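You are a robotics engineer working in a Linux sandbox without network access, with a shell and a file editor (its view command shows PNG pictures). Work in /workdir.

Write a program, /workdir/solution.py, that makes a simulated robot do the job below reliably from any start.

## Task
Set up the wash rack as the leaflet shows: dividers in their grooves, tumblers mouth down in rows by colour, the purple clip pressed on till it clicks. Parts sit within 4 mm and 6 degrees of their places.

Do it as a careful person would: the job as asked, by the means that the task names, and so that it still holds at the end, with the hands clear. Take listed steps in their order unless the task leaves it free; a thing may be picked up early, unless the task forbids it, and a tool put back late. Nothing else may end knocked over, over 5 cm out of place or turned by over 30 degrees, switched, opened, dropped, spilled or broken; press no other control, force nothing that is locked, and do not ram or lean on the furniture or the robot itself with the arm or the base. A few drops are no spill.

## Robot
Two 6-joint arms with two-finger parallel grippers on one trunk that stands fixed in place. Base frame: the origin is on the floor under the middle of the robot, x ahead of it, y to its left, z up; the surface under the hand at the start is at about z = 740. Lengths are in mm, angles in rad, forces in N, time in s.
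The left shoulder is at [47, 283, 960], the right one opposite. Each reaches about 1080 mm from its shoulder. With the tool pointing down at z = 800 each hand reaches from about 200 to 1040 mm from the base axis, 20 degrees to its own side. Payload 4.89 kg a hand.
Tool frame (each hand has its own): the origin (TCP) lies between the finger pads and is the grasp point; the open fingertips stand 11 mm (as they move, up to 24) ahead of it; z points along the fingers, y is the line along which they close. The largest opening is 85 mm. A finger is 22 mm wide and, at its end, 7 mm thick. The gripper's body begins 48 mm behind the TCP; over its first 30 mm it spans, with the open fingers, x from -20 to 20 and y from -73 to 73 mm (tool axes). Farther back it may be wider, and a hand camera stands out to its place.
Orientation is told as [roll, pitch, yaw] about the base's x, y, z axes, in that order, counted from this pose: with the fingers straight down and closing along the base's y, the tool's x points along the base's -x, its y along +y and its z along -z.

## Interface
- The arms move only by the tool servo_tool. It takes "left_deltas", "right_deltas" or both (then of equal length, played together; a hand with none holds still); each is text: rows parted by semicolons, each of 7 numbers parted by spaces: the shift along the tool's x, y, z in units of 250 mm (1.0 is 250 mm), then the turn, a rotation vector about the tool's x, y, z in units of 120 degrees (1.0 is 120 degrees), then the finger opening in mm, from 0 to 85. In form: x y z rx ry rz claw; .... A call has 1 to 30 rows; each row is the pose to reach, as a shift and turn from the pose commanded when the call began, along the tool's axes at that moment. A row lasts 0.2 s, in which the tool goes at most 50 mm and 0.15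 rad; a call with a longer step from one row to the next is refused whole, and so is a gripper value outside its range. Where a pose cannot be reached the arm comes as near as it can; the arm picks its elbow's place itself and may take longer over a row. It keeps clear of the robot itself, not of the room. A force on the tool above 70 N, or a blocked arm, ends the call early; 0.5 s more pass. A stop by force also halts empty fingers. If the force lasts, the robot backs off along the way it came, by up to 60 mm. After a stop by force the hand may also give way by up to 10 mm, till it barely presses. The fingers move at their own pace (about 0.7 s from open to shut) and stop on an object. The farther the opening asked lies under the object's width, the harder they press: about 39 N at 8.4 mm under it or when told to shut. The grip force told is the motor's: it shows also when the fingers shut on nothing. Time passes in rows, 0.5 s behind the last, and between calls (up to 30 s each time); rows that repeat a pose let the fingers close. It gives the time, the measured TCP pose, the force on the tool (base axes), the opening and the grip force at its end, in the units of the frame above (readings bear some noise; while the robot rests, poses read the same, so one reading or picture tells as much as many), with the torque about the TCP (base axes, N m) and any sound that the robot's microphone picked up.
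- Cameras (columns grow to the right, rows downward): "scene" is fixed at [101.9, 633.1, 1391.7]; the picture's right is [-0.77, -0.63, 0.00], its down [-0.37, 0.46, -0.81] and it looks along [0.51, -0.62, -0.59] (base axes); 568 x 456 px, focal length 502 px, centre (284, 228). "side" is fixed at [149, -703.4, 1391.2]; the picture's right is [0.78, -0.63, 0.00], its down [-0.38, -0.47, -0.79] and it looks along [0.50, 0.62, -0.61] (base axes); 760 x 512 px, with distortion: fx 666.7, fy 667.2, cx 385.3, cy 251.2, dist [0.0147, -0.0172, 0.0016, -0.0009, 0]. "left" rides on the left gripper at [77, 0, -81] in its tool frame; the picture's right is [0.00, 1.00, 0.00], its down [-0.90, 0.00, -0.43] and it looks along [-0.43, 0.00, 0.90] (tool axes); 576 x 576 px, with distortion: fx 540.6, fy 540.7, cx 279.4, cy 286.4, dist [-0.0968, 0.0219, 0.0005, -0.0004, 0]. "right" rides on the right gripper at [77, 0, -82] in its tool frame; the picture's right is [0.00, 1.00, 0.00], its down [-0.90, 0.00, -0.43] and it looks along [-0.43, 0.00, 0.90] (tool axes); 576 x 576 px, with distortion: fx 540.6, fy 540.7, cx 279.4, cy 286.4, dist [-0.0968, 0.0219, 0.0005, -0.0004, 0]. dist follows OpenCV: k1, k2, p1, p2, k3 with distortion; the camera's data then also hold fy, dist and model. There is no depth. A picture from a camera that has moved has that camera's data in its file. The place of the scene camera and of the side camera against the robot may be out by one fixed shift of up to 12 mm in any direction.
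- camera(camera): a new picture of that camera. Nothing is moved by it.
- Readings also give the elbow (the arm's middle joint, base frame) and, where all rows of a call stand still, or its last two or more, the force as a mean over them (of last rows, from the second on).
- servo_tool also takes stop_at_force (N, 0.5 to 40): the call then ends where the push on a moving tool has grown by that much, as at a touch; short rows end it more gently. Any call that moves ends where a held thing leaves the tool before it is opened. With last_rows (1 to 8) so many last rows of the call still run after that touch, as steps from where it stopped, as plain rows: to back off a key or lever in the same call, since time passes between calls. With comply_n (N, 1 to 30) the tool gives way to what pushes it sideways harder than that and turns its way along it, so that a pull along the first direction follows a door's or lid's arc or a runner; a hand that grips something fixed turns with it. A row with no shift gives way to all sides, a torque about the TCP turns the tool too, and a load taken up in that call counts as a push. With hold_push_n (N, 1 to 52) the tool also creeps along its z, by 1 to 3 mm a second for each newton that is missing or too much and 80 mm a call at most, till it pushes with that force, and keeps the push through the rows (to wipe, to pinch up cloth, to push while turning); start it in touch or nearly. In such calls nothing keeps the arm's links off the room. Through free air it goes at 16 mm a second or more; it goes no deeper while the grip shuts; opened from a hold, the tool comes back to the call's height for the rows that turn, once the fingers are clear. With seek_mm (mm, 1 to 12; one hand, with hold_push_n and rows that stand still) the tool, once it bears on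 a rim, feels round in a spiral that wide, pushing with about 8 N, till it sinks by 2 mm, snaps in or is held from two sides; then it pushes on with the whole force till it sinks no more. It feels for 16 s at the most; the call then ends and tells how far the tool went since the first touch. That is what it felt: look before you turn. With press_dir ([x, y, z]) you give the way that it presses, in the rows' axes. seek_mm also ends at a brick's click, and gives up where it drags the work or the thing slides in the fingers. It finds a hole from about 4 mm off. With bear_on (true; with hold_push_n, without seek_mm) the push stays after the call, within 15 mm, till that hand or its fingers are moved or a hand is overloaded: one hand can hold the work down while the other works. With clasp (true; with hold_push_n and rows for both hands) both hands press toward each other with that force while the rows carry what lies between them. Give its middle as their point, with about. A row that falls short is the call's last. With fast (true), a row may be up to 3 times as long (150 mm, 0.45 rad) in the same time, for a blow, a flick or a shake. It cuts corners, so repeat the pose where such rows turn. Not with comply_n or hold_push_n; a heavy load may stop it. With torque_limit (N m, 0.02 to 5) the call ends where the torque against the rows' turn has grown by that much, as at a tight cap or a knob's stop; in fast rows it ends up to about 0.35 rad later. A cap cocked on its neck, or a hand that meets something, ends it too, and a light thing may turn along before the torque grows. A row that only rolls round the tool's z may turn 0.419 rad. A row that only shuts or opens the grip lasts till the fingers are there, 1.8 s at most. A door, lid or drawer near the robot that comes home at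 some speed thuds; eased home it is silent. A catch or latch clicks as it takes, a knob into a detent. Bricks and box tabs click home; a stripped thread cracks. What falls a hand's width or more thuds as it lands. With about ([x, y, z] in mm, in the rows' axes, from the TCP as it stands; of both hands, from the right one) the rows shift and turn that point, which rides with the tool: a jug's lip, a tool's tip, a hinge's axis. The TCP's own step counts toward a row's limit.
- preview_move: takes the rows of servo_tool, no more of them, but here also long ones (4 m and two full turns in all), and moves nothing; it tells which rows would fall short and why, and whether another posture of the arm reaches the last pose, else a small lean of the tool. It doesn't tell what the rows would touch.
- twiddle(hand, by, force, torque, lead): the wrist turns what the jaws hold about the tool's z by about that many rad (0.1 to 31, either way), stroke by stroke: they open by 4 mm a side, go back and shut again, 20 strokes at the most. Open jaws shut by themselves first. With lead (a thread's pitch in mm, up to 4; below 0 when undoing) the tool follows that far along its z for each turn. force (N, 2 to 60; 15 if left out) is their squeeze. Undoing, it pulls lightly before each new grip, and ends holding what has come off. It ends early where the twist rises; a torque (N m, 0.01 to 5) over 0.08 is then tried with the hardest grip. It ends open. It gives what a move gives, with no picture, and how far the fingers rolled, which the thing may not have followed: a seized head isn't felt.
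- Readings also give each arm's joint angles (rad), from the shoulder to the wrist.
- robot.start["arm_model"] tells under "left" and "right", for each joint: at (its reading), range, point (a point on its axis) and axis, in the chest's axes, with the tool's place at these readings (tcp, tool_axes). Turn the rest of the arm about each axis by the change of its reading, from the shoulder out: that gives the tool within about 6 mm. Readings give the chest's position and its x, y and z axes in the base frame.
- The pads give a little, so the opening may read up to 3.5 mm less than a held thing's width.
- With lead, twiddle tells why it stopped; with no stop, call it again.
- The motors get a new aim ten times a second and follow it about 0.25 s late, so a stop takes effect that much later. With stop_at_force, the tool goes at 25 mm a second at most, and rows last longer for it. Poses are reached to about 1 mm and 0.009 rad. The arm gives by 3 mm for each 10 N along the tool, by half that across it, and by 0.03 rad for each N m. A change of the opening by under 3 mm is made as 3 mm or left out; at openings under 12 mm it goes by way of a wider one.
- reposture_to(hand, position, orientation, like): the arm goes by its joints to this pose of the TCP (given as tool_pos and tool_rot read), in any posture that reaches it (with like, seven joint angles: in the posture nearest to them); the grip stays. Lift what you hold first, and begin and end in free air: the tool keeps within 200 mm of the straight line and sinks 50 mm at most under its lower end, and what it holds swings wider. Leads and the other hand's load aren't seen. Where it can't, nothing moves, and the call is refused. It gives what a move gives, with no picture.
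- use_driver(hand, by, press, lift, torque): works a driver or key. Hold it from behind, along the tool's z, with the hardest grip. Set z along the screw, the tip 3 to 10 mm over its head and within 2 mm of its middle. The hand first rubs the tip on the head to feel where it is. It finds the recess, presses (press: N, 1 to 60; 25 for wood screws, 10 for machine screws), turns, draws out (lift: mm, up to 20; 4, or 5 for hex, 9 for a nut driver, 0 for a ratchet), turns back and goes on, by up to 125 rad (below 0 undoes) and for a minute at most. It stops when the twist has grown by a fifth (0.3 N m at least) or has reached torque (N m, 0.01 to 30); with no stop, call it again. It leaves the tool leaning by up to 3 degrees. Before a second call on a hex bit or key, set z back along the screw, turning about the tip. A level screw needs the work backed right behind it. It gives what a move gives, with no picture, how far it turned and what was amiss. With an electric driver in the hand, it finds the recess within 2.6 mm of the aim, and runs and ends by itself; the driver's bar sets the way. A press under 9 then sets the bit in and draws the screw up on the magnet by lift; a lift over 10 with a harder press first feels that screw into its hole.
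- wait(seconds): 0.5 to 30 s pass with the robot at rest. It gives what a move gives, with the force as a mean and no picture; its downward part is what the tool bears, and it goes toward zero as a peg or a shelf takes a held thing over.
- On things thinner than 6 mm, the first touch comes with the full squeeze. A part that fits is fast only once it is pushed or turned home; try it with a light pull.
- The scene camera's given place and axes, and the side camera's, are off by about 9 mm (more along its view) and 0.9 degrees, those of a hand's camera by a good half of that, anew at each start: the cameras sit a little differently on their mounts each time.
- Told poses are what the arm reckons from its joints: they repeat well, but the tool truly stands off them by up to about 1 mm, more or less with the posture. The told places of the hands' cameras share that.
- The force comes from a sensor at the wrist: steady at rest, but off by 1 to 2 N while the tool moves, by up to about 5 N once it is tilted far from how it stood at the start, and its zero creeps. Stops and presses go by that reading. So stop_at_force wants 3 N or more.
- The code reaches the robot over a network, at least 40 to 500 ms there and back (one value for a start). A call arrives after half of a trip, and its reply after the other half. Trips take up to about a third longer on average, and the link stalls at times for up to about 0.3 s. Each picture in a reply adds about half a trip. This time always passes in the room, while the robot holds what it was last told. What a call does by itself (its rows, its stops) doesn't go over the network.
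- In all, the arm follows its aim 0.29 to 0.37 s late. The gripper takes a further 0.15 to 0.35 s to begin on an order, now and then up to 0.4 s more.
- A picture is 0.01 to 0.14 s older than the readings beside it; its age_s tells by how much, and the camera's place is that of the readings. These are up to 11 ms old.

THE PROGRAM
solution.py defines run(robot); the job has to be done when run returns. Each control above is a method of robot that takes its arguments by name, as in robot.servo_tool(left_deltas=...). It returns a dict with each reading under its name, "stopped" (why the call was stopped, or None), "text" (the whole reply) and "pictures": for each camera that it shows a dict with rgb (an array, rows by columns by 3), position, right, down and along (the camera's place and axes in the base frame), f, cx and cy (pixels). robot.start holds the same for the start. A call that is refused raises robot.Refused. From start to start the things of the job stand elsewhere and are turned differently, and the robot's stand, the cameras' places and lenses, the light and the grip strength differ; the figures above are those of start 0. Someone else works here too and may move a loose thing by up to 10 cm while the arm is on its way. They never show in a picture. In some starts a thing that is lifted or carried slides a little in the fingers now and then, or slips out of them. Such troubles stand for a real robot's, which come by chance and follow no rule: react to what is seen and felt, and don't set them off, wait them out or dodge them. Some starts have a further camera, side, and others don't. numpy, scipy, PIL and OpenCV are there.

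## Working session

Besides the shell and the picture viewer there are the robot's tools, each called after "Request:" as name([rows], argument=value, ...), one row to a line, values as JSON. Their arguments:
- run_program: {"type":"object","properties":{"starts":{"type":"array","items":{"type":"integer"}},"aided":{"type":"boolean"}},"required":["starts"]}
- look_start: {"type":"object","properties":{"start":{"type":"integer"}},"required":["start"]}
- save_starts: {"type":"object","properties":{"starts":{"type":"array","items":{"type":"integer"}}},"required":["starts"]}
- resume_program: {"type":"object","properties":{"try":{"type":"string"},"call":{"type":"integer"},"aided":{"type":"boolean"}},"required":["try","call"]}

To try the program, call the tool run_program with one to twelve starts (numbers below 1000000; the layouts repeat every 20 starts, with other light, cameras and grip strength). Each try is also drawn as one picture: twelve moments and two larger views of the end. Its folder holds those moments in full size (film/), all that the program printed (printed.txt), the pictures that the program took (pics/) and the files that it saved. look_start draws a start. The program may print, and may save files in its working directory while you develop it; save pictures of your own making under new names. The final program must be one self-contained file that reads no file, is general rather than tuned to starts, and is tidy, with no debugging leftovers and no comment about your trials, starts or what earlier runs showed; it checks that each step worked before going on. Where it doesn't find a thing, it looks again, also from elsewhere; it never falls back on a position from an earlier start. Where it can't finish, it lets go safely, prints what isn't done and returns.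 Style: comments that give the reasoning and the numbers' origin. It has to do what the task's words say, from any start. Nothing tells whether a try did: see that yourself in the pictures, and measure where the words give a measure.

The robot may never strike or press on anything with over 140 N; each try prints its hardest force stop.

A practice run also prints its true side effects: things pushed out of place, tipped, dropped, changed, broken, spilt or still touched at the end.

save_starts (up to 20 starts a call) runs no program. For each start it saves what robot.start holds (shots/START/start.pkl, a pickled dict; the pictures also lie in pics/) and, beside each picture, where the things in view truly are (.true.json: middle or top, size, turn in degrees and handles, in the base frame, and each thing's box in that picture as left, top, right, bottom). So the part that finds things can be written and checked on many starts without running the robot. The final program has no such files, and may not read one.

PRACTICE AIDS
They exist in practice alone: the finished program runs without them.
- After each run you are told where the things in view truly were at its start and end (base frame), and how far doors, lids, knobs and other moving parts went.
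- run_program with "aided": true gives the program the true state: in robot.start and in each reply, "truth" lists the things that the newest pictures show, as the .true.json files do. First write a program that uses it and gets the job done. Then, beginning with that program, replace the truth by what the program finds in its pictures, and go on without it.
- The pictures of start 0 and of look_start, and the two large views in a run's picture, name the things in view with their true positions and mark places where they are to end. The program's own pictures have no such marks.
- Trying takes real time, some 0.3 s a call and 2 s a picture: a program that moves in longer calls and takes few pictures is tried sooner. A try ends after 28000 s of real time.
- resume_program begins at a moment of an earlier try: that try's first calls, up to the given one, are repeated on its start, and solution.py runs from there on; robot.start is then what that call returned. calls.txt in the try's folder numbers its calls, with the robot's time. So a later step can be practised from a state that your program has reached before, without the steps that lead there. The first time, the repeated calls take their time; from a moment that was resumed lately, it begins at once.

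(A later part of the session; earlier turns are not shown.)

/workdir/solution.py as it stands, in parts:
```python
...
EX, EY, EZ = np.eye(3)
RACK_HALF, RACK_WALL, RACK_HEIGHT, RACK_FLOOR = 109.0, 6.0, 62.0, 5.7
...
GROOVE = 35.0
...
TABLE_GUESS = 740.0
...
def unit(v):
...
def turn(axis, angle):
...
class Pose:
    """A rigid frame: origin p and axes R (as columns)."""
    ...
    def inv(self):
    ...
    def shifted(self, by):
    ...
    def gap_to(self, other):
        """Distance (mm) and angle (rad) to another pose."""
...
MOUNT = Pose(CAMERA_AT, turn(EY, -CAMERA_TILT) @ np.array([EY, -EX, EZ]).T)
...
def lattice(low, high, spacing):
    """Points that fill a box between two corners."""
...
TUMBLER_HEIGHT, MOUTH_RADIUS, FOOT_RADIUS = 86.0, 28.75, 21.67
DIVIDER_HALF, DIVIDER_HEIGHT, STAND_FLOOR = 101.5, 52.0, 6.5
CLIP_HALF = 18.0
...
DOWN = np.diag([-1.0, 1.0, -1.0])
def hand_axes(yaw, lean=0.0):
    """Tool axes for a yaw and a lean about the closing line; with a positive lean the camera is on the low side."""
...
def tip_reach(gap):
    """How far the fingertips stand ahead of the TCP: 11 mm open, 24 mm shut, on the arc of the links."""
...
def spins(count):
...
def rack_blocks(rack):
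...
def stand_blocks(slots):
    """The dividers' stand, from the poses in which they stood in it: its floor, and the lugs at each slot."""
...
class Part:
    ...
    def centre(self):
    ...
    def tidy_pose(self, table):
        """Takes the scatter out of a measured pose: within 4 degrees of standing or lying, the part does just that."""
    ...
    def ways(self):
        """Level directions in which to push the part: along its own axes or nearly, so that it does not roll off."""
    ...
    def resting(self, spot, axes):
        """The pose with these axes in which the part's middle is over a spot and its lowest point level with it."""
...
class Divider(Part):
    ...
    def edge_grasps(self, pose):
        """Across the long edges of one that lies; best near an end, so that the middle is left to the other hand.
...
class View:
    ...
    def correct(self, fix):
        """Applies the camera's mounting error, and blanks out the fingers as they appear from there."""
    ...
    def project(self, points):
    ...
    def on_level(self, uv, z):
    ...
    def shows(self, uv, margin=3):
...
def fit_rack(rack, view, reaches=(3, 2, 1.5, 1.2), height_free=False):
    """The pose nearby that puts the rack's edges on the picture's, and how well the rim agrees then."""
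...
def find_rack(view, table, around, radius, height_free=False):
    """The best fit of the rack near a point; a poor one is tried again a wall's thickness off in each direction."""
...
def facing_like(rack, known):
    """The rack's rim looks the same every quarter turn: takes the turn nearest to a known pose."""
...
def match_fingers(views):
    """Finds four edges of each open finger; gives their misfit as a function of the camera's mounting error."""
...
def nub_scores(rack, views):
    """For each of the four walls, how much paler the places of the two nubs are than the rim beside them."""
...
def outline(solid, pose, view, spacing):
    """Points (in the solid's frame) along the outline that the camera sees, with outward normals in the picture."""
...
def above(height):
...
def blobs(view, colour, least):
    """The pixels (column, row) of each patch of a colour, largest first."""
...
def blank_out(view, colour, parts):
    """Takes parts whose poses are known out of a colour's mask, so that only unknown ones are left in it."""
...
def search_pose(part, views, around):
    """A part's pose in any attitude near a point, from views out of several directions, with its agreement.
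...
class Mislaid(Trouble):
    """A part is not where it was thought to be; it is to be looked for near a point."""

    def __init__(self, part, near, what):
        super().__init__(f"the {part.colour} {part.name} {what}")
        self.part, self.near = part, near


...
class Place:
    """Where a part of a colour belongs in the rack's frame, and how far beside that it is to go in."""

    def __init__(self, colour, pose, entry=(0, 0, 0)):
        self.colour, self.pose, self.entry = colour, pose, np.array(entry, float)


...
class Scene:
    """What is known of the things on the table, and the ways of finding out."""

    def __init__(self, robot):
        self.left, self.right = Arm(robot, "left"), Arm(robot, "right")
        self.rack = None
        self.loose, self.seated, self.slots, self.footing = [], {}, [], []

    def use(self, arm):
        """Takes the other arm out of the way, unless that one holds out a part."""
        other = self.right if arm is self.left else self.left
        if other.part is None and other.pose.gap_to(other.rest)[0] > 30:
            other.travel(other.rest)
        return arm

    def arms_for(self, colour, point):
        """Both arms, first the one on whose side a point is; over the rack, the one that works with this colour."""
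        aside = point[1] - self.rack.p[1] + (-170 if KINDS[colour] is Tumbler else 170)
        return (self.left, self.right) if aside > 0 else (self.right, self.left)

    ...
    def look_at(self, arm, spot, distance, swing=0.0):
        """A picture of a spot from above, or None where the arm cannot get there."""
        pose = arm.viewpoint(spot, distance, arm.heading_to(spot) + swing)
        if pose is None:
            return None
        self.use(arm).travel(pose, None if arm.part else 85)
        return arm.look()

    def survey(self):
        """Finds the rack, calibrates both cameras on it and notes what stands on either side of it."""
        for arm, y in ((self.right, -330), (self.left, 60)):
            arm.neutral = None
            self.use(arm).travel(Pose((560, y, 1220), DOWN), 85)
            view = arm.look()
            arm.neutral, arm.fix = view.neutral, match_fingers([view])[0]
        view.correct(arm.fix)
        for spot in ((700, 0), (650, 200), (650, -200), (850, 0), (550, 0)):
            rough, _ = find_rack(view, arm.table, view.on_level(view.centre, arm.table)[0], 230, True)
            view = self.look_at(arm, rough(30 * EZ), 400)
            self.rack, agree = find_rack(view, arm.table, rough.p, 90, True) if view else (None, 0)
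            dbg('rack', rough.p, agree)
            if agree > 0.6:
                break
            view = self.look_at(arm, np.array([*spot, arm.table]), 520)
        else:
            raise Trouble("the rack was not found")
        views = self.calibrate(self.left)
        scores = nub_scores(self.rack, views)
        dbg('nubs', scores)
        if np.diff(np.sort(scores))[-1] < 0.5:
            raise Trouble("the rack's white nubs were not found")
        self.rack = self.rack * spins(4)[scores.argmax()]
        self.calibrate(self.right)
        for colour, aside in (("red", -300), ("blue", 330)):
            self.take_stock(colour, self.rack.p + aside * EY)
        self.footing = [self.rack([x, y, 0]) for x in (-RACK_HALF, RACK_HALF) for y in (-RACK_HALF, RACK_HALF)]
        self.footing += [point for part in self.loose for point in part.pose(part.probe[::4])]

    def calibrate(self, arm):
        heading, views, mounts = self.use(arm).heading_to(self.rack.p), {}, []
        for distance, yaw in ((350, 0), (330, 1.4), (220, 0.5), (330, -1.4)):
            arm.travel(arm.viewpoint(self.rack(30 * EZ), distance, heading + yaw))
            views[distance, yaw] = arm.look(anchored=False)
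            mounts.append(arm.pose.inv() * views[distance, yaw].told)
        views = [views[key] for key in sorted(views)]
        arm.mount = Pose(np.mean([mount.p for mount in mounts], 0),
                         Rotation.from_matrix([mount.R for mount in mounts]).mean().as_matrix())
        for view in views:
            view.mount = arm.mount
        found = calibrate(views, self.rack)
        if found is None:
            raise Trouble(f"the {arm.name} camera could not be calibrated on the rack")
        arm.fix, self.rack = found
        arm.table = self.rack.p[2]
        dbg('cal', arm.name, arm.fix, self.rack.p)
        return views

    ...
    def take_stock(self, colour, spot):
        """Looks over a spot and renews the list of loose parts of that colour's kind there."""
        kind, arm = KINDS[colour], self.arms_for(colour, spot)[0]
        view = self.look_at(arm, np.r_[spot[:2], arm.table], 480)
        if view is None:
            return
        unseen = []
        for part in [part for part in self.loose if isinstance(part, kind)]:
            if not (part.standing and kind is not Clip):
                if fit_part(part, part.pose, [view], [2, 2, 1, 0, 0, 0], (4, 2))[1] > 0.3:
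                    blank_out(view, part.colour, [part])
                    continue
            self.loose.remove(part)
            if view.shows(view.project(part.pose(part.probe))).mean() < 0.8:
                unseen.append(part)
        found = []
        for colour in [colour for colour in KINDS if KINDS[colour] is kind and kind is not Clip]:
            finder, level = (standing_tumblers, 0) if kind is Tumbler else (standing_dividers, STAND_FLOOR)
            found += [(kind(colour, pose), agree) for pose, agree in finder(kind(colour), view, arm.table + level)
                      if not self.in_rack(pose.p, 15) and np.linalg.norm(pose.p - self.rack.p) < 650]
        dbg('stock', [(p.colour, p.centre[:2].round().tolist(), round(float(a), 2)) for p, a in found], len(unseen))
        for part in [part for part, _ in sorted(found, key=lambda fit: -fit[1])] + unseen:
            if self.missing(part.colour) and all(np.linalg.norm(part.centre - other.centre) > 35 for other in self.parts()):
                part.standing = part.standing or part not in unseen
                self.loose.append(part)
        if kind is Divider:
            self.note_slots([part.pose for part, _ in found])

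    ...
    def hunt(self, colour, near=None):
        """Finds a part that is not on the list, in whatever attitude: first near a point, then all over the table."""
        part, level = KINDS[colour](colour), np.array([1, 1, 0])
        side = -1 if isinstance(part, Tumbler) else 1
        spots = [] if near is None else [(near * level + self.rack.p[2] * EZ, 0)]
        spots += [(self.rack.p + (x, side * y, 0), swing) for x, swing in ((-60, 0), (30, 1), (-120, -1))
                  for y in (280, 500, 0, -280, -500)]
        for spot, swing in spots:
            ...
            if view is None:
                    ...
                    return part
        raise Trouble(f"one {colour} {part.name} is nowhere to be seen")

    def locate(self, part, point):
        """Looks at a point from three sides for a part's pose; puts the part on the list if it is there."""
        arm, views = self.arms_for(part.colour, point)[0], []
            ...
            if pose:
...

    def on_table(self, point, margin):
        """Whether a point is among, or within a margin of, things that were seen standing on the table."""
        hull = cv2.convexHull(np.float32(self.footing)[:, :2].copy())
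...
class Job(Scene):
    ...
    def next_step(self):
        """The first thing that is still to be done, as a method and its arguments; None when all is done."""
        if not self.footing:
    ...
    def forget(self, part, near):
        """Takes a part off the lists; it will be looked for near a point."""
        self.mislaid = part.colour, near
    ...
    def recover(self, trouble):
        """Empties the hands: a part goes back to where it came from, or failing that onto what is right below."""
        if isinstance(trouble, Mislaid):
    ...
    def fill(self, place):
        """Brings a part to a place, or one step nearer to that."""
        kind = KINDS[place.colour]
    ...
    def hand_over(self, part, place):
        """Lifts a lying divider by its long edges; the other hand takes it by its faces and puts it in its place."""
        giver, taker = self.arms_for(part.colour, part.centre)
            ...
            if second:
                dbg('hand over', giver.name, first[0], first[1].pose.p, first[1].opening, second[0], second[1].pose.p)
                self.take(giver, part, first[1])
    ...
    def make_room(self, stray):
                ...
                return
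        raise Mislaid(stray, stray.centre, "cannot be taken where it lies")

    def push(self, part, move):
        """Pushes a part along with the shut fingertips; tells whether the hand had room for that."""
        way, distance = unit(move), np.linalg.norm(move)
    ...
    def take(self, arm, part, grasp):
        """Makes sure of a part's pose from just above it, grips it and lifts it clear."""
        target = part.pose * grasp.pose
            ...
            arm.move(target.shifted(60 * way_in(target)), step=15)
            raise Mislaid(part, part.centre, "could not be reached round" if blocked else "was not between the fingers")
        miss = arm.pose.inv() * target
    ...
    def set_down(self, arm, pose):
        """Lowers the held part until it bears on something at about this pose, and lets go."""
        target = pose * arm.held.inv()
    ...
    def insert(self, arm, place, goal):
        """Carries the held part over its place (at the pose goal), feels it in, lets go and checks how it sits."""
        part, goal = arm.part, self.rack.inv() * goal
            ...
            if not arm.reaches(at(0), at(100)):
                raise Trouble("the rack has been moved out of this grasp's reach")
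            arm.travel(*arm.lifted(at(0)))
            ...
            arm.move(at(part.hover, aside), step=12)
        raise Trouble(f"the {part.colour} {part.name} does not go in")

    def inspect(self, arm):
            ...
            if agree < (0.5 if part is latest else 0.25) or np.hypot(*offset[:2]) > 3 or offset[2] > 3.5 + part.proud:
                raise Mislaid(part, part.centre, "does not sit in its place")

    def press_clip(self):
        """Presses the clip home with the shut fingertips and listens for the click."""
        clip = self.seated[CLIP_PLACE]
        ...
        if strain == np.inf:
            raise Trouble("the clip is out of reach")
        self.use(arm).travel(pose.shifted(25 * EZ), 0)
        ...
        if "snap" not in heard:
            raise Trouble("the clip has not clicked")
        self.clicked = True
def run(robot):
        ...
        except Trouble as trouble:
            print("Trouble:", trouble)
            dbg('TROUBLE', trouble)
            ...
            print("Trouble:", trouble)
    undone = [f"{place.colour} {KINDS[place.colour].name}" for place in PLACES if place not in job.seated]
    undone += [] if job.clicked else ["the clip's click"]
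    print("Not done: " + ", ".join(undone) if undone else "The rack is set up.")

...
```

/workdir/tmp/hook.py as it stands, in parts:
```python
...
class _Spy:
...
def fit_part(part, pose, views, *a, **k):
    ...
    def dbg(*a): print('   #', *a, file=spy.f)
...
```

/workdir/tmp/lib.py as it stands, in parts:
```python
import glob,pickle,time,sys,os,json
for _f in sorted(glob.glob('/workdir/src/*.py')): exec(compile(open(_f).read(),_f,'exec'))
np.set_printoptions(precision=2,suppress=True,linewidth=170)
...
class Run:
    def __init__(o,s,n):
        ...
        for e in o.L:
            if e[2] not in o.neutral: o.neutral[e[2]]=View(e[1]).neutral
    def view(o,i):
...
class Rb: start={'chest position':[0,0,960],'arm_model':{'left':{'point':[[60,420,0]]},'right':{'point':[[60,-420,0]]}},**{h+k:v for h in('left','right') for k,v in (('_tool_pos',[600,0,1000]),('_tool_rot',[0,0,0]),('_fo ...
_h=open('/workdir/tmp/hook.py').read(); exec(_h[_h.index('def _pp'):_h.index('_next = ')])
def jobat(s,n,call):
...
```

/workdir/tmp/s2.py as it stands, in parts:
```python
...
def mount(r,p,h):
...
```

```bash
cd /workdir && sed -i 's/o.neutral\[e\[2\]\]=View(e\[1\]).neutral/o.neutral[e[2]]=View(e[1],None,np.zeros(6),85,MOUNT).neutral/; s/v=View(e\[1\],o.neutral\[e\[2\]\],fix,e\[0\].get(e\[2\]+._finger_gap.))/v=View(e[1],o.neutral[e[2]],fix,e[0].get(e[2]+"_finger_gap"),MOUNT)/' tmp/lib.py && sed -n 25,40p tmp/lib.py
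cat > src/c_motion.py <<'EOF'
# ------------------------------------------------------------------------------------------------------------ The arms

# From arm_model: the arm's links, and the last joint's range less a margin. The radii pad the three wrist joints.
UPPER_AND_FOREARM, WRIST_ASIDE, WRIST_LINK, WRIST_TO_TCP = 817.0, 134.0, 100.0, 242.0
SPIN_LIMIT = 3.054 - 0.1
JOINT_RADII = np.array([60, 70, 85.0])

CLEAR_HEIGHT = RACK_FLOOR + TUMBLER_HEIGHT + 14.3  # over the tallest thing on the table, a tumbler in the rack
LET_GO = 12.0  # opening by this much frees a part, and the fingers still miss its neighbours
OPEN = 85.0


class Trouble(Exception):
    """A step did not go as planned; the step is begun anew from a fresh look."""


class Mislaid(Trouble):
    """A part is not where it was thought to be; it is to be looked for near a point."""

    def __init__(self, part, near, what):
        super().__init__(f"the {part.colour} {part.name} {what}")
        self.part, self.near = part, near


@functools.lru_cache
def hand_points(opening, width):
    """The hand as points in the tool frame while it shuts from an opening to a width, and the room each is to have."""
    inner, tip = opening / 2, tip_reach(width)
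    # The camera, what stands out opposite to it, the gripper's body and its neck; then each finger, from its tip up.
    boxes = [((63, -15, -115), (98, 15, -83), 5), ((-55, -20, -120), (-30, 20, -82), 5),
             ((-20, -45, -100), (20, 45, -48), 3), ((-30, -30, -190), (30, 30, -100), 10)]
    for side in (-1, 1):
        boxes += [((-11, side * inner, tip - 6), (11, side * (inner + 7), tip), 0),
                  ((-11, side * inner, tip - 38), (11, side * (inner + 12), tip - 6), 0),
                  ((-20, side * inner, tip - 60), (20, side * (inner + 33), tip - 44), 2),
                  ((-20, side * inner, -80), (20, side * (inner / 2 + 52), tip - 60), 2)]
    points = np.array([(*point, pad) for low, high, pad in boxes for point in lattice(low, high, 5.6 + 2 * pad)])
    return points[:, :3], points[:, 3]


def way_in(pose):
    """The steepest way up that stays in the plane of the pads: along it the open hand comes and goes."""
    closing = pose.R[:, 1]
    return unit(EZ - closing * closing[2] - 0.01 * pose.R[:, 2])


class Arm:
    """One arm with its camera.

    While it holds a part, held is the part's pose in the tool frame and source a pose to which it can be put back.
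    Hindered lists tool poses that have failed since the last part went in; plans keep away from them.
    """

    def __init__(self, robot, name):
        self.robot, self.name = robot, name
        self.side = 1 if name == "left" else -1
        self.base = np.add(robot.start["chest position"], robot.start["arm_model"][name]["point"][0])
        self.mount, self.fix, self.neutral = MOUNT, np.zeros(6), None
        self.opening, self.table = OPEN, TABLE_GUESS
        self.rest = Pose((450, 500 * self.side, 1100), DOWN)  # high before its own shoulder, out of the other's way
        self.part = self.grasp = self.held = self.source = None
        self.hindered = []
        self.read(robot.start)

    def read(self, reply):
        self.reply = reply
        self.pose = Pose(reply[self.name + "_tool_pos"],
                         Rotation.from_euler("xyz", reply[self.name + "_tool_rot"]).as_matrix() @ DOWN)
        self.gap = float(reply[self.name + "_finger_gap"])

    def posture(self, pose):
        """For a tool pose: reach to spare (mm), the last joint's angle, the arm's heading and the wrist's joints.

        Reach runs out with the arm stretched or folded, and where the tool lines up with the elbow's axis.
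        """
        z = pose.R[:, 2]
        wrist = pose.p - WRIST_TO_TCP * z
        out = wrist - self.base
        heading = np.arctan2(out[1], out[0]) + self.side * np.arcsin(min(1, WRIST_ASIDE / np.hypot(*out[:2])))
        across = np.array([-np.sin(heading), np.cos(heading), 0])
        link = unit(np.cross(z, across))
        bend = wrist - WRIST_LINK * link
        end = bend + self.side * WRIST_ASIDE * across
        stretch = np.linalg.norm(end - self.base)
        spare = min(UPPER_AND_FOREARM - stretch, stretch - 220, 1000 * (0.9 - abs(z @ across)))
        spin = np.arctan2(np.cross(link, pose.R[:, 0]) @ z, -link @ pose.R[:, 0])
        return spare, spin, heading, np.array([wrist, bend, end])

    def reaches(self, *poses, spare=8):
        return all(left > spare and abs(spin) < SPIN_LIMIT for left, spin, _, _ in map(self.posture, poses))

    def heading_to(self, point):
        return self.posture(Pose(point, DOWN))[2]

    def swing_and_yaw(self, pose):
        """A tool's attitude as a swing from straight down and a yaw, the yaw counted as the last joint winds."""
        z = pose.R[:, 2]
        axis = np.cross(-EZ, z)
        swing = axis / max(np.linalg.norm(axis), 1e-9) * np.arccos(np.clip(-z[2], -1, 1))
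        level = Rotation.from_rotvec(-swing).as_matrix() @ pose.R @ DOWN
        _, spin, heading, _ = self.posture(pose)
        yaw = np.arctan2(level[1, 0], level[0, 0])
        return np.r_[swing, yaw + 2 * np.pi * round((spin + heading - yaw) / (2 * np.pi))]

    def line(self, start, goal, step):
        """Poses from start to goal, eased at both ends; a row goes step mm at most, and less than its 0.15 rad."""
        a, b = self.swing_and_yaw(start), self.swing_and_yaw(goal)
        rows = max(np.linalg.norm(goal.p - start.p) / step, (np.linalg.norm((b - a)[:3]) + abs(b - a)[3]) / 0.14)
        count = max(1, int(np.ceil(rows)))
        pace = np.ones(count) if count < 2 else np.r_[0.5, np.ones(count - 1), 0.5]
        poses = []
        for share in np.cumsum(pace) / pace.sum():
            mix = a + (b - a) * share
            poses.append(Pose(start.p + (goal.p - start.p) * share,
                              Rotation.from_rotvec(mix[:3]).as_matrix() @ hand_axes(mix[3])))
        return poses

    def play(self, poses, **options):
        """Runs poses as rows, in calls of under 30; tells why it was stopped, or None. Notices a lost part."""
        for first in range(0, len(poses), 28):
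            back = (poses[first - 1] if first else self.pose).inv()
            rows = []
            for pose in poses[first:first + 28]:
                delta = back * pose
                numbers = [*delta.p / 250, *Rotation.from_matrix(delta.R).as_rotvec() / np.radians(120), self.opening]
                rows.append(" ".join(f"{number:.5f}" for number in numbers))
            try:
                self.read(self.robot.servo_tool(**{self.name + "_deltas": "; ".join(rows)}, **options))
            except self.robot.Refused as refusal:
                raise Trouble(f"a move of the {self.name} hand was refused: {refusal}") from refusal
            stopped = self.reply["stopped"]
            if self.part and (self.gap < 0.8 * self.grasp.width - 2 or "left the tool" in (stopped or "")):
                part, self.part = self.part, None
                raise Mislaid(part, self.pose.p, "slipped out of the hand")
            if stopped:
                return stopped
        return None

    def move(self, *goals, step=40):
        """Through free air along straight lines, with a second go if the hand ends short."""
        for _ in range(2):
            poses = []
            for goal in goals:
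                poses += self.line(poses[-1] if poses else self.pose, goal, step)
            stopped = self.play(poses + poses[-1:])
            goals = goals[-1:]
            if stopped:
                break
            if self.pose.gap_to(goals[0])[0] < 5:
                return
        self.hindered.append(goals[0])
        raise Trouble(f"the {self.name} hand was {stopped or 'short of its goal'}")

    def settle(self, goal):
        """Moves there and trims what is left over to less than the 1 mm and 0.009 rad that one move reaches."""
        for _ in range(3):
            self.move(goal, step=25)
            distance, angle = self.pose.gap_to(goal)
            if distance < 0.7 and angle < 0.007:
                break

    def feel(self, goal, force, step=5):
        """Goes slowly towards the goal; tells whether a touch stopped it. Under 4 N the sensor's own error might."""
        return self.play(self.line(self.pose, goal, step), stop_at_force=force) is not None

    def grip(self, opening):
        self.opening = float(opening)
        self.play([self.pose] * 3)

    def release(self):
        """Opens just enough to free the part and draws back from it."""
        self.part = None
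        self.grip(self.grasp.width + LET_GO)
        self.move(self.pose.shifted(45 * way_in(self.pose)), step=15)

    def lifted(self, *poses):
        """The poses raised where need be, so that hand and load clear all on the table in any of their attitudes."""
        points = hand_points(0, 0)[0]
        if self.part:
            points = np.vstack([points, self.held(self.part.points)])
        hanging = max(max(-(points @ pose.R[2]).min(), pose.p[2] - (self.posture(pose)[3][:, 2] - JOINT_RADII).min())
                      for pose in [poses[0], *self.line(poses[0], poses[-1], 100)])
        return [pose.shifted(max(0, self.table + CLEAR_HEIGHT + hanging - pose.p[2]) * EZ) for pose in poses]

    def travel(self, goal, opening=None):
        """Straight up, across and down to the goal, by feel among the things; the fingers move only when up."""
        start, end = self.lifted(self.pose, goal)
        stops = [start] if start.p[2] > self.pose.p[2] + 2 else []
        if opening not in (None, self.opening):
            if stops:
                self.move(stops.pop())
            self.opening = opening
        low = end.p[2] > goal.p[2] + 2
        self.move(*stops, end if low else goal, step=30 if self.part else 40)
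        if low:
            if self.feel(goal, 6):
                self.hindered.append(goal)
                self.move(end, step=15)
                raise Trouble(f"the {self.name} hand met something on its way down")
            self.move(goal)

    def look(self, anchored=True):
        """A new picture. Anchored, it is placed by the tool's reading, so that what is seen and what is done agree."""
        picture = self.robot.camera(camera=self.name)["pictures"][self.name]
        view = View(picture, self.neutral, self.fix, self.gap, self.mount)
        if anchored:
            view.told = view.told.shifted(self.pose.p - view.tool.p)
            view.correct(self.fix)
        return view

    def eye_pose(self, target, distance, axes):
        """The tool pose with these axes at which the camera has the target in the middle of its picture."""
        return Pose(target - axes @ (self.mount.p + distance * self.mount.R[:, 2]), axes)

    def viewpoint(self, target, distance, yaw):
        """As eye_pose for a hand pointing down, but leant outwards as far as the arm's reach asks for; or None."""
        out = unit((target - self.base) * [1, 1, 0])
        for lean in np.radians(np.arange(0, 50, 5)):
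            pose = self.eye_pose(target, distance, turn(np.cross(out, EZ), lean) @ hand_axes(yaw))
            if self.reaches(pose, spare=15):
                return pose
        return None


class Planner:
    """Chooses how an arm takes and sets down a part among obstacles."""

    def __init__(self, arm, blocks):
        self.arm, self.blocks, self.known = arm, blocks, {}

    def strain(self, pose, opening, width):
        """How awkward a working pose is; infinite where it is out of reach or the hand would touch something."""
        key = (*np.round(pose.p, 1), *np.round(pose.R, 2).flat, opening, width)
        if key not in self.known:
            self.known[key] = self.judge(pose, opening, width)
        return self.known[key]

    def judge(self, pose, opening, width):
        """Strain: 1 for a last joint fully wound, up to 3 for each thing close by, 6 for a level hand.

        A hand that points back at its own shoulder folds the wrist against the forearm, and is let do so only a little.
        """
        arm, z = self.arm, pose.R[:, 2]
        _, spin, heading, joints = arm.posture(pose)
        inward = max(0, -z[0] * np.cos(heading) - z[1] * np.sin(heading))
        points, pads = hand_points(opening, width)
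        points, pads = np.vstack([joints, pose(points)]), np.r_[JOINT_RADII, pads]
        if inward > 0.45 or (points[:, 2] - pads).min() < arm.table or not arm.reaches(pose, pose.shifted(105 * EZ)):
            return np.inf
        # Only what is low can touch anything. The fingertips count a second time, on their way in.
        low = points[:, 2] - pads < arm.table + 150
        points, pads = points[low], pads[low]
        points, pads = np.vstack([points, points[pads == 0] + 30 * way_in(pose)]), np.r_[pads, pads[pads == 0]]
        strain = (spin / np.pi) ** 2 + 6 * (1 + z[2]) + 4 * inward
        strain += 10 * sum(np.less(pose.gap_to(other), (80, 0.35)).all() for other in arm.hindered)
        coarse = np.vstack([points[:3], points[::25]])
        for block in self.blocks:
            if len(points) and block.distance(coarse).min() < 100:
                room = (block.distance(points) - pads).min()
                if room < 1:
                    return np.inf
                strain += 3 * np.exp(-room / 4)
        return strain

    def picks(self, pose, grasps):
        """The grasps that can be had on a part in this pose, each with its strain; the easiest first."""
        picks = [(grasp.cost + self.strain(pose * grasp.pose, grasp.opening, grasp.width), grasp) for grasp in grasps]
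        return sorted((pick for pick in picks if pick[0] < np.inf), key=lambda pick: pick[0])

    def carry(self, part, pose, goals, grasps=None):
        """The least strain with which a part gets from a pose to one of the goals, that grasp and that goal; or None."""
        least, best = np.inf, None
        for cost, grasp in self.picks(pose, grasps or part.grasps(pose)):
            if cost >= least:
                break
            for goal in goals:
                total = cost + self.strain(goal * grasp.pose, grasp.width + LET_GO, grasp.width)
                if total < least:
                    least, best = total, (total, grasp, goal)
        return best


EOF
cat > src/d_job.py <<'EOF'
# ------------------------------------------------------------------------------------------------------------- The job

KINDS = {"blue": Divider, "yellow": Divider, "purple": Clip, "red": Tumbler, "green": Tumbler, "orange": Tumbler}
CELL = 2 * GROOVE  # from one cell's middle to the next
LEAFLET_BEHIND = 170.0  # the leaflet's easel stands a little farther than this behind the rack's middle


class Place:
    """Where a part of a colour belongs in the rack's frame, and how far beside that it is to go in."""

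    def __init__(self, colour, pose, entry=(0, 0, 0)):
        self.colour, self.pose, self.entry = colour, pose, np.array(entry, float)


# The leaflet's steps in its order: blue dividers, yellow ones across them, the clip between the white nubs, then the
# red, the green and, along the clip's wall, the orange row. The clip juts 3.7 mm into its cell, so the tumbler there
# goes in half of that to the other side.
CLIP_PLACE = Place("purple", Pose((RACK_HALF - RACK_WALL / 2, 0, RACK_HEIGHT)))
PLACES = [*(Place("blue", Pose((0, y, RACK_FLOOR))) for y in (-GROOVE, GROOVE)),
          *(Place("yellow", Pose((x, 0, RACK_FLOOR), turn(EZ, np.pi / 2))) for x in (-GROOVE, GROOVE)),
          CLIP_PLACE,
          *(Place(colour, Pose((x, y, RACK_FLOOR)), (-1.8 * (x > 0 and y == 0), 0, 0))
            for colour, x in (("red", -CELL), ("green", 0), ("orange", CELL)) for y in (-CELL, 0, CELL))]


class Scene:
    """What is known of the things on the table, and the ways of finding out.

    Loose lists the parts outside their places, seated holds the others by place. Slots are the poses in which dividers
    stood in their stand; footing is a list of points under which there is known to be table.
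    """

    def __init__(self, robot):
        self.left, self.right = Arm(robot, "left"), Arm(robot, "right")
        self.rack = None
        self.loose, self.seated, self.slots, self.footing = [], {}, [], []

    def use(self, arm):
        """Takes the other arm out of the way, unless that one holds out a part."""
        other = self.right if arm is self.left else self.left
        if other.part is None and other.pose.gap_to(other.rest)[0] > 30:
            other.travel(other.rest)
        return arm

    def arms_for(self, colour, point):
        """Both arms, first the one on whose side a point is; over the rack, the one that works with this colour."""
        aside = point[1] - self.rack.p[1] + (-170 if KINDS[colour] is Tumbler else 170)
        return (self.left, self.right) if aside > 0 else (self.right, self.left)

    def parts(self):
        """All known parts; the seated ones go where the rack goes."""
        for place, part in self.seated.items():
            part.pose = self.rack * place.pose
        return self.loose + list(self.seated.values())

    def missing(self, colour):
        return sum(place.colour == colour for place in PLACES) > sum(part.colour == colour for part in self.parts())

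    def blocks(self, but=None):
        others = [part.block() for part in self.parts() if part is not but]
        return rack_blocks(self.rack) + stand_blocks(self.slots) + others

    def in_rack(self, point, margin=0):
        return np.abs(self.rack.inv()(point)[:2]).max() < RACK_HALF + margin

    def on_table(self, point, margin):
        """Whether a point is among, or within a margin of, things that were seen standing on the table."""
        hull = cv2.convexHull(np.float32(self.footing)[:, :2].copy())
        return cv2.pointPolygonTest(hull, tuple(point[:2]), True) > -margin

    def free_spots(self, part, room):
        """Spots just over the table with this much room, well short of the leaflet; those near a part first."""
        offsets = [(x, y, self.rack.p[2] + 1.5) for x in range(-300, 301, 20) for y in range(-600, 601, 20)]
        grid = part.centre * [1, 1, 0] + offsets
        grid = grid[np.min([block.distance(grid) for block in self.blocks(part)], axis=0) > room]
        spots = []
        for spot in sorted(grid, key=lambda spot: np.linalg.norm(spot - part.centre)):
            if (spot[0] < self.rack.p[0] + 60 and not self.in_rack(spot) and self.on_table(spot, 1)
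                    and all(np.linalg.norm(spot - other) > 50 for other in spots)):
                spots.append(spot)
        return spots

    def look_at(self, arm, spot, distance, swing=0.0):
        """A picture of a spot from above, or None where the arm cannot get there."""
        pose = arm.viewpoint(spot, distance, arm.heading_to(spot) + swing)
        if pose is None:
            return None
        self.use(arm).travel(pose, None if arm.part else OPEN)
        return arm.look()

    def survey(self):
        """Finds the rack, calibrates both cameras on it and notes what stands on either side of it."""
        # From high up the table fills most of the picture, which gives each camera its neutral colour.
        for arm, y in ((self.right, -330), (self.left, 60)):
            arm.neutral = None
            self.use(arm).travel(Pose((560, y, 1220), DOWN), OPEN)
            view = arm.look()
            arm.neutral, arm.fix = view.neutral, match_fingers([view])[0]
        view.correct(arm.fix)
        # What looks like the rack from afar is checked from close by. Failing that, other parts of the table are tried.
        for spot in ((700, 0), (650, 200), (650, -200), (850, 0), (550, 0)):
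            rough, _ = find_rack(view, arm.table, view.on_level(view.centre, arm.table)[0], 230, True)
            close = self.look_at(arm, rough(30 * EZ), 400)
            self.rack, agree = find_rack(close, arm.table, rough.p, 90, True) if close else (None, 0)
            dbg('rack', rough.p, agree)
            if agree > RACK_FITS:
                break
            view = self.look_at(arm, np.array([*spot, arm.table]), 520) or view
        else:
            raise Trouble("the rack was not found")
        views = self.calibrate(self.left)
        scores = nub_scores(self.rack, views)
        dbg('nubs', scores)
        if np.diff(np.sort(scores))[-1] < 0.5:
            raise Trouble("the rack's white nubs were not found")
        self.rack = self.rack * spins(4)[scores.argmax()]
        self.calibrate(self.right)
        # A first look to either side; whatever it misses is hunted for.
        for colour, aside in (("red", -300), ("blue", 330)):
            self.take_stock(colour, self.rack.p + aside * EY)
        self.footing = [self.rack([x, y, 0]) for x in (-RACK_HALF, RACK_HALF) for y in (-RACK_HALF, RACK_HALF)]
        self.footing += [point for part in self.loose for point in part.pose(part.probe[::4])]

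    def calibrate(self, arm):
        """Calibrates an arm's camera on the rack, from three sides and from close by; gives the pictures."""
        heading, views, mounts = self.use(arm).heading_to(self.rack.p), {}, []
        for distance, yaw in ((350, 0), (330, 1.4), (220, 0.5), (330, -1.4)):
            pose = arm.viewpoint(self.rack(30 * EZ), distance, heading + yaw)
            if pose is None:
                raise Trouble(f"the rack is out of the {arm.name} arm's reach")
            arm.travel(pose)
            views[distance, yaw] = arm.look(anchored=False)
            mounts.append(arm.pose.inv() * views[distance, yaw].told)
        views = [views[key] for key in sorted(views)]
        arm.mount = Pose(np.mean([mount.p for mount in mounts], 0),
                         Rotation.from_matrix([mount.R for mount in mounts]).mean().as_matrix())
        for view in views:
            view.mount = arm.mount
        found = calibrate(views, self.rack)
        if found is None:
            raise Trouble(f"the {arm.name} camera could not be calibrated on the rack")
        arm.fix, self.rack = found
        arm.table = self.rack.p[2]
        dbg('cal', arm.name, arm.fix, self.rack.p)
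        return views

    def renew_rack(self, arm, view, radius=0):
        """Fits the rack to a picture, if need be anywhere within a radius.

        Tells whether that worked with the rack near the picture's middle, as only there the fit is exact.
        """
        prior = Pose([*self.rack.p[:2], arm.table], self.rack.R)
        rack, agree = fit_rack(prior, view) if radius else fit_rack(prior, view, (1.3, 1.2))
        if agree < 0.8 and radius:
            rack, agree = max((rack, agree), find_rack(view, arm.table, prior.p, radius), key=lambda fit: fit[1])
        dbg('rack', radius, prior.inv()(rack.p), np.degrees(np.arctan2(rack.R[1, 0], rack.R[0, 0])).round(2), round(agree, 2))
        rack = facing_like(rack, prior)
        if agree < RACK_FITS or rack.gap_to(prior)[0] > 2 + 2 * radius:
            return False
        self.rack = rack
        return rack.gap_to(prior)[0] < 25

    def see_rack(self, arm):
        """Looks at the rack from above and renews its pose, which someone may have changed; gives the picture."""
        for distance, swing in ((330, 0), (430, 0), (330, 0), (400, 0.8), (400, -0.8), (330, 0)):
            view = self.look_at(arm, self.rack(30 * EZ), distance, swing)
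            if view and self.renew_rack(arm, view, 130):
                return view
        raise Trouble("the rack was not found")

    def take_stock(self, colour, spot):
        """Looks over a spot and renews the list of loose parts of that colour's kind there."""
        kind, arm = KINDS[colour], self.arms_for(colour, spot)[0]
        view = self.look_at(arm, np.r_[spot[:2], arm.table], 480)
        if view is None:
            return
        # Strays stay on the list if they are still there, and so does what the picture does not cover.
        unseen = []
        for part in [part for part in self.loose if isinstance(part, kind)]:
            if not part.standing and fit_part(part, part.pose, [view], [2, 2, 1, 0, 0, 0], (4, 2))[1] > 0.3:
                blank_out(view, part.colour, [part])
                continue
            self.loose.remove(part)
            if view.shows(view.project(part.pose(part.probe))).mean() < 0.8:
                unseen.append(part)
        found = []
        for shade in [shade for shade in KINDS if KINDS[shade] is kind]:
            finder, level = (standing_tumblers, 0) if kind is Tumbler else (standing_dividers, STAND_FLOOR)
            found += [(kind(shade, pose), agree) for pose, agree in finder(kind(shade), view, arm.table + level)
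                      if not self.in_rack(pose.p, 15) and np.linalg.norm(pose.p - self.rack.p) < 650]
        dbg('stock', [(p.colour, p.centre[:2].round().tolist(), round(float(a), 2)) for p, a in found], len(unseen))
        for part in [part for part, _ in sorted(found, key=lambda fit: -fit[1])] + unseen:
            taken = any(np.linalg.norm(part.centre - other.centre) <= 35 for other in self.parts())
            if self.missing(part.colour) and not taken:
                part.standing = part.standing or part not in unseen
                self.loose.append(part)
        if kind is Divider:
            for part, _ in found:
                self.slots = [slot for slot in self.slots if slot.gap_to(part.pose)[0] > 30] + [part.pose]

    def hunt(self, colour, near=None):
        """Finds a part that is not on the list, in whatever attitude: first near a point, then all over the table."""
        part = KINDS[colour](colour)
        side = -1 if isinstance(part, Tumbler) else 1
        spots = [] if near is None else [(np.r_[near[:2], self.rack.p[2]], 0)]
        # A picture covers some 400 mm. The table is gone over from three directions, to see behind things.
        spots += [(self.rack.p + (x, side * y, 0), swing) for x, swing in ((-60, 0), (30, 1), (-120, -1))
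                  for y in (280, 500, 0, -280, -500)]
        for spot, swing in spots:
            view = self.look_at(self.arms_for(colour, spot)[0], spot, 450, swing)
            if view is None:
                continue
            blank_out(view, colour, self.parts())
            patches = [view.on_level(uv.mean(0), spot[2] + 30)[0] for uv in blobs(view, colour, part.least_area)]
            dbg('hunt', colour, spot, [p.round() for p in patches])
            for point in [point for point in patches if np.linalg.norm(point - spot) < 280][:2]:
                if self.locate(part, point):
                    return part
        raise Trouble(f"one {colour} {part.name} is nowhere to be seen")

    def locate(self, part, point):
        """Looks at a point from three sides for a part's pose; puts the part on the list if it is there."""
        arm, views = self.arms_for(part.colour, point)[0], []
        for swing in (-1.1, 0, 1.1):
            yaw = arm.heading_to(point) + swing
            pose = arm.eye_pose(point, part.view_distance, hand_axes(yaw, 0.2))
            if not arm.reaches(pose):
                pose = arm.viewpoint(point, part.view_distance, yaw)
            if pose:
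                self.use(arm).travel(arm.lifted(pose)[0], OPEN)
                views.append(arm.look())
                blank_out(views[-1], part.colour, self.parts())
                views[-1].blocks = self.blocks()
        part.pose, agree = search_pose(part, views, point) if len(views) > 1 else (None, 0)
        dbg('locate', part.pose and (part.centre, part.pose.R[2], part.pose.R[:, 0]), agree)
        if agree < PART_FITS:
            return False
        part.tidy_pose(arm.table)
        if part.pose(part.points)[:, 2].min() < arm.table + 4:
            self.footing.append(part.centre)
        self.loose.append(part)
        return True


class Job(Scene):
    """The steps of the work. Each does one thing and leaves the lists true, so that the next can be chosen anew."""

    def __init__(self, robot):
        super().__init__(robot)
        self.clicked, self.mislaid, self.pushes = False, None, []

    def next_step(self):
        """The first thing that is still to be done, as a method and its arguments; None when all is done."""
        if not self.footing:
            return (self.survey,)
        for place in PLACES:
            if place not in self.seated:
                return self.fill, place
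            if place is CLIP_PLACE and not self.clicked:
                return (self.press_clip,)
        return None

    def forget(self, part, near):
        """Takes a part off the lists; it will be looked for near a point."""
        self.mislaid = part.colour, near
        self.loose = [other for other in self.loose if other is not part]
        self.seated = {place: other for place, other in self.seated.items() if other is not part}

    def recover(self, trouble):
        """Empties the hands: a part goes back to where it came from, or failing that onto what is right below."""
        if isinstance(trouble, Mislaid):
            self.forget(trouble.part, trouble.near)
        for arm in (self.left, self.right):
            if part := arm.part:
                with contextlib.suppress(Trouble):
                    self.set_down(self.use(arm), arm.source)
                with contextlib.suppress(Trouble):
                    if arm.part:
                        arm.feel(arm.pose.shifted((arm.table - arm.pose.p[2]) * EZ), 4)
                        arm.release()
                self.forget(part, arm.pose.p)

    def goals(self, part, place):
        """The poses in which a part can be let go in a place."""
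        return [(self.rack * place.pose * spin).shifted(part.proud * EZ) for spin in part.symmetry]

    def fill(self, place):
        """Brings a part to a place, or one step nearer to that."""
        kind = KINDS[place.colour]
        if self.mislaid:
            (colour, near), self.mislaid = self.mislaid, None
            if self.adopt(self.hunt(colour, near)):
                return
        wanted = [part.centre for part in self.loose if part.colour == place.colour and part.standing]
        if wanted:
            self.take_stock(place.colour, np.mean(wanted, 0))
        # A hand that fetches a stray may come low among the tumblers, and they may have been moved meanwhile.
        for spot in [part.centre for part in self.loose if isinstance(part, kind) and not part.standing]:
            self.take_stock("red", spot)
        # Every part has to be known before a hand goes down, as one that is not might be in its way.
        for colour in KINDS:
            while self.missing(colour):
                if self.adopt(self.hunt(colour)):
                    return
        for part in self.loose:
            if isinstance(part, kind) and not part.upright and kind is not Divider:
                if not self.stand_up(part):
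                    self.make_room(part)
                return
        # A part that has strayed goes first: it may lie in the others' way.
        parts = [part for part in self.loose if part.colour == place.colour]
        parts = [part for part in parts if not part.standing] or parts
        plans = [(plan[0] + 3 * rank, arm, part, *plan[1:]) for part in parts
                 for rank, arm in enumerate(self.arms_for(part.colour, part.centre))
                 if (plan := Planner(arm, self.blocks(part)).carry(part, part.pose, self.goals(part, place)))]
        cost, arm, part, grasp, goal = min(plans, key=lambda p: p[0], default=(np.inf, None, parts[0], None, None))
        # Above this strain the hand lies nearly level, with the wrist down among the other things.
        if cost > 11 and kind is Divider and not part.upright:
            vacant = [other for other in PLACES if other.colour == part.colour and other not in self.seated]
            if any(self.hand_over(part, other) for other in vacant):
                return
        if arm is None:
            self.make_room(part)
            return
        dbg('plan', part.colour, round(cost, 2), arm.name, (part.pose * grasp.pose).R[:, 2], (goal * grasp.pose).R[:, 2], grasp.pose.p, grasp.opening)
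        self.take(arm, part, grasp)
        self.insert(arm, place, goal)

    def take(self, arm, part, grasp):
        """Makes sure of a part's pose from just above it, grips it and lifts it clear."""
        target = part.pose * grasp.pose
        eye, keep = target.shifted(60 * way_in(target)), None
        if isinstance(part, Divider) and part.upright:
            # A divider is seen from high enough to show both ends of its upper edge.
            axes = hand_axes(np.arctan2(-target.R[1, 0], -target.R[0, 0]), -0.26)
            high = Pose(part.centre + 45 * unit(target.R[:, 0] * [1, 1, 0]) + 275 * EZ - axes @ arm.mount.p, axes)
            eye, keep = high if arm.reaches(high) else eye, above(40)
        self.use(arm).travel(eye, grasp.opening)
        view = arm.look()
        view.blocks = self.blocks(part)
        blank_out(view, part.colour, self.seated.values())
        spreads, axes = [3, 3, 1, 0, 0, 20], np.eye(3)
        edge_on = grasp.width < 10 and not part.upright
        if part.upright:
            spreads = [10, 10, 1, 0, 0, 100 * (not isinstance(part, Tumbler))]
        elif edge_on:
            # A divider seen edge-on shows only how far it is off across its faces; what it leans on may even hide it.
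            spreads, axes = [0, 6, 0, 30, 0, 100], part.pose.R
        pose, agree = fit_part(part, part.pose, [view], spreads, (6, 3, 1.5), keep, axes)
        dbg('aim', pose.p - part.pose.p, round(agree, 2))
        if agree > PART_FITS:
            part.pose, target = pose, pose * grasp.pose
        elif not edge_on:
            raise Mislaid(part, part.centre, "is not where it was")
        arm.settle(target.shifted(40 * way_in(target)))
        blocked = arm.feel(target, 5) and arm.pose.gap_to(target)[0] > 2.5
        if not blocked:
            arm.grip(0)
        # The pads give by up to 3.5 mm, which is still less than a divider is thick.
        if blocked or abs(arm.gap - grasp.width) > 3.6:
            arm.hindered.append(target)
            arm.grip(grasp.opening)
            arm.move(target.shifted(60 * way_in(target)), step=15)
            raise Mislaid(part, part.centre, "could not be reached round" if blocked else "was not between the fingers")
        # The pads centre the part along the closing line; in their plane it sits off by what the hand has missed.
        miss = arm.pose.inv() * target
        miss = Pose(miss.p * [1, 0, 1], turn(EY, Rotation.from_matrix(miss.R).as_rotvec()[1]))
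        arm.part, arm.grasp, arm.held, arm.source = part, grasp, miss * grasp.pose.inv(), part.pose
        self.loose.remove(part)
        arm.move(*arm.lifted(arm.pose), step=12)

    def set_down(self, arm, pose):
        """Lowers the held part until it bears on something at about this pose, and lets go."""
        target = pose * arm.held.inv()
        arm.travel(target.shifted(arm.part.hover * EZ))
        arm.feel(target.shifted(-4 * EZ), 4)
        arm.release()

    def insert(self, arm, place, goal):
        """Carries the held part over its place (at the pose goal), feels it in, lets go and checks how it sits."""
        part, goal = arm.part, self.rack.inv() * goal

        def at(height, aside=np.zeros(3)):
            return self.rack * goal.shifted(aside + height * EZ) * arm.held.inv()
        arm.travel(*arm.lifted(at(0)))
        view = arm.look()
        # The part may have slid between the pads. A divider, edge-on to the camera, does not show that: it is felt in.
        if not isinstance(part, Divider):
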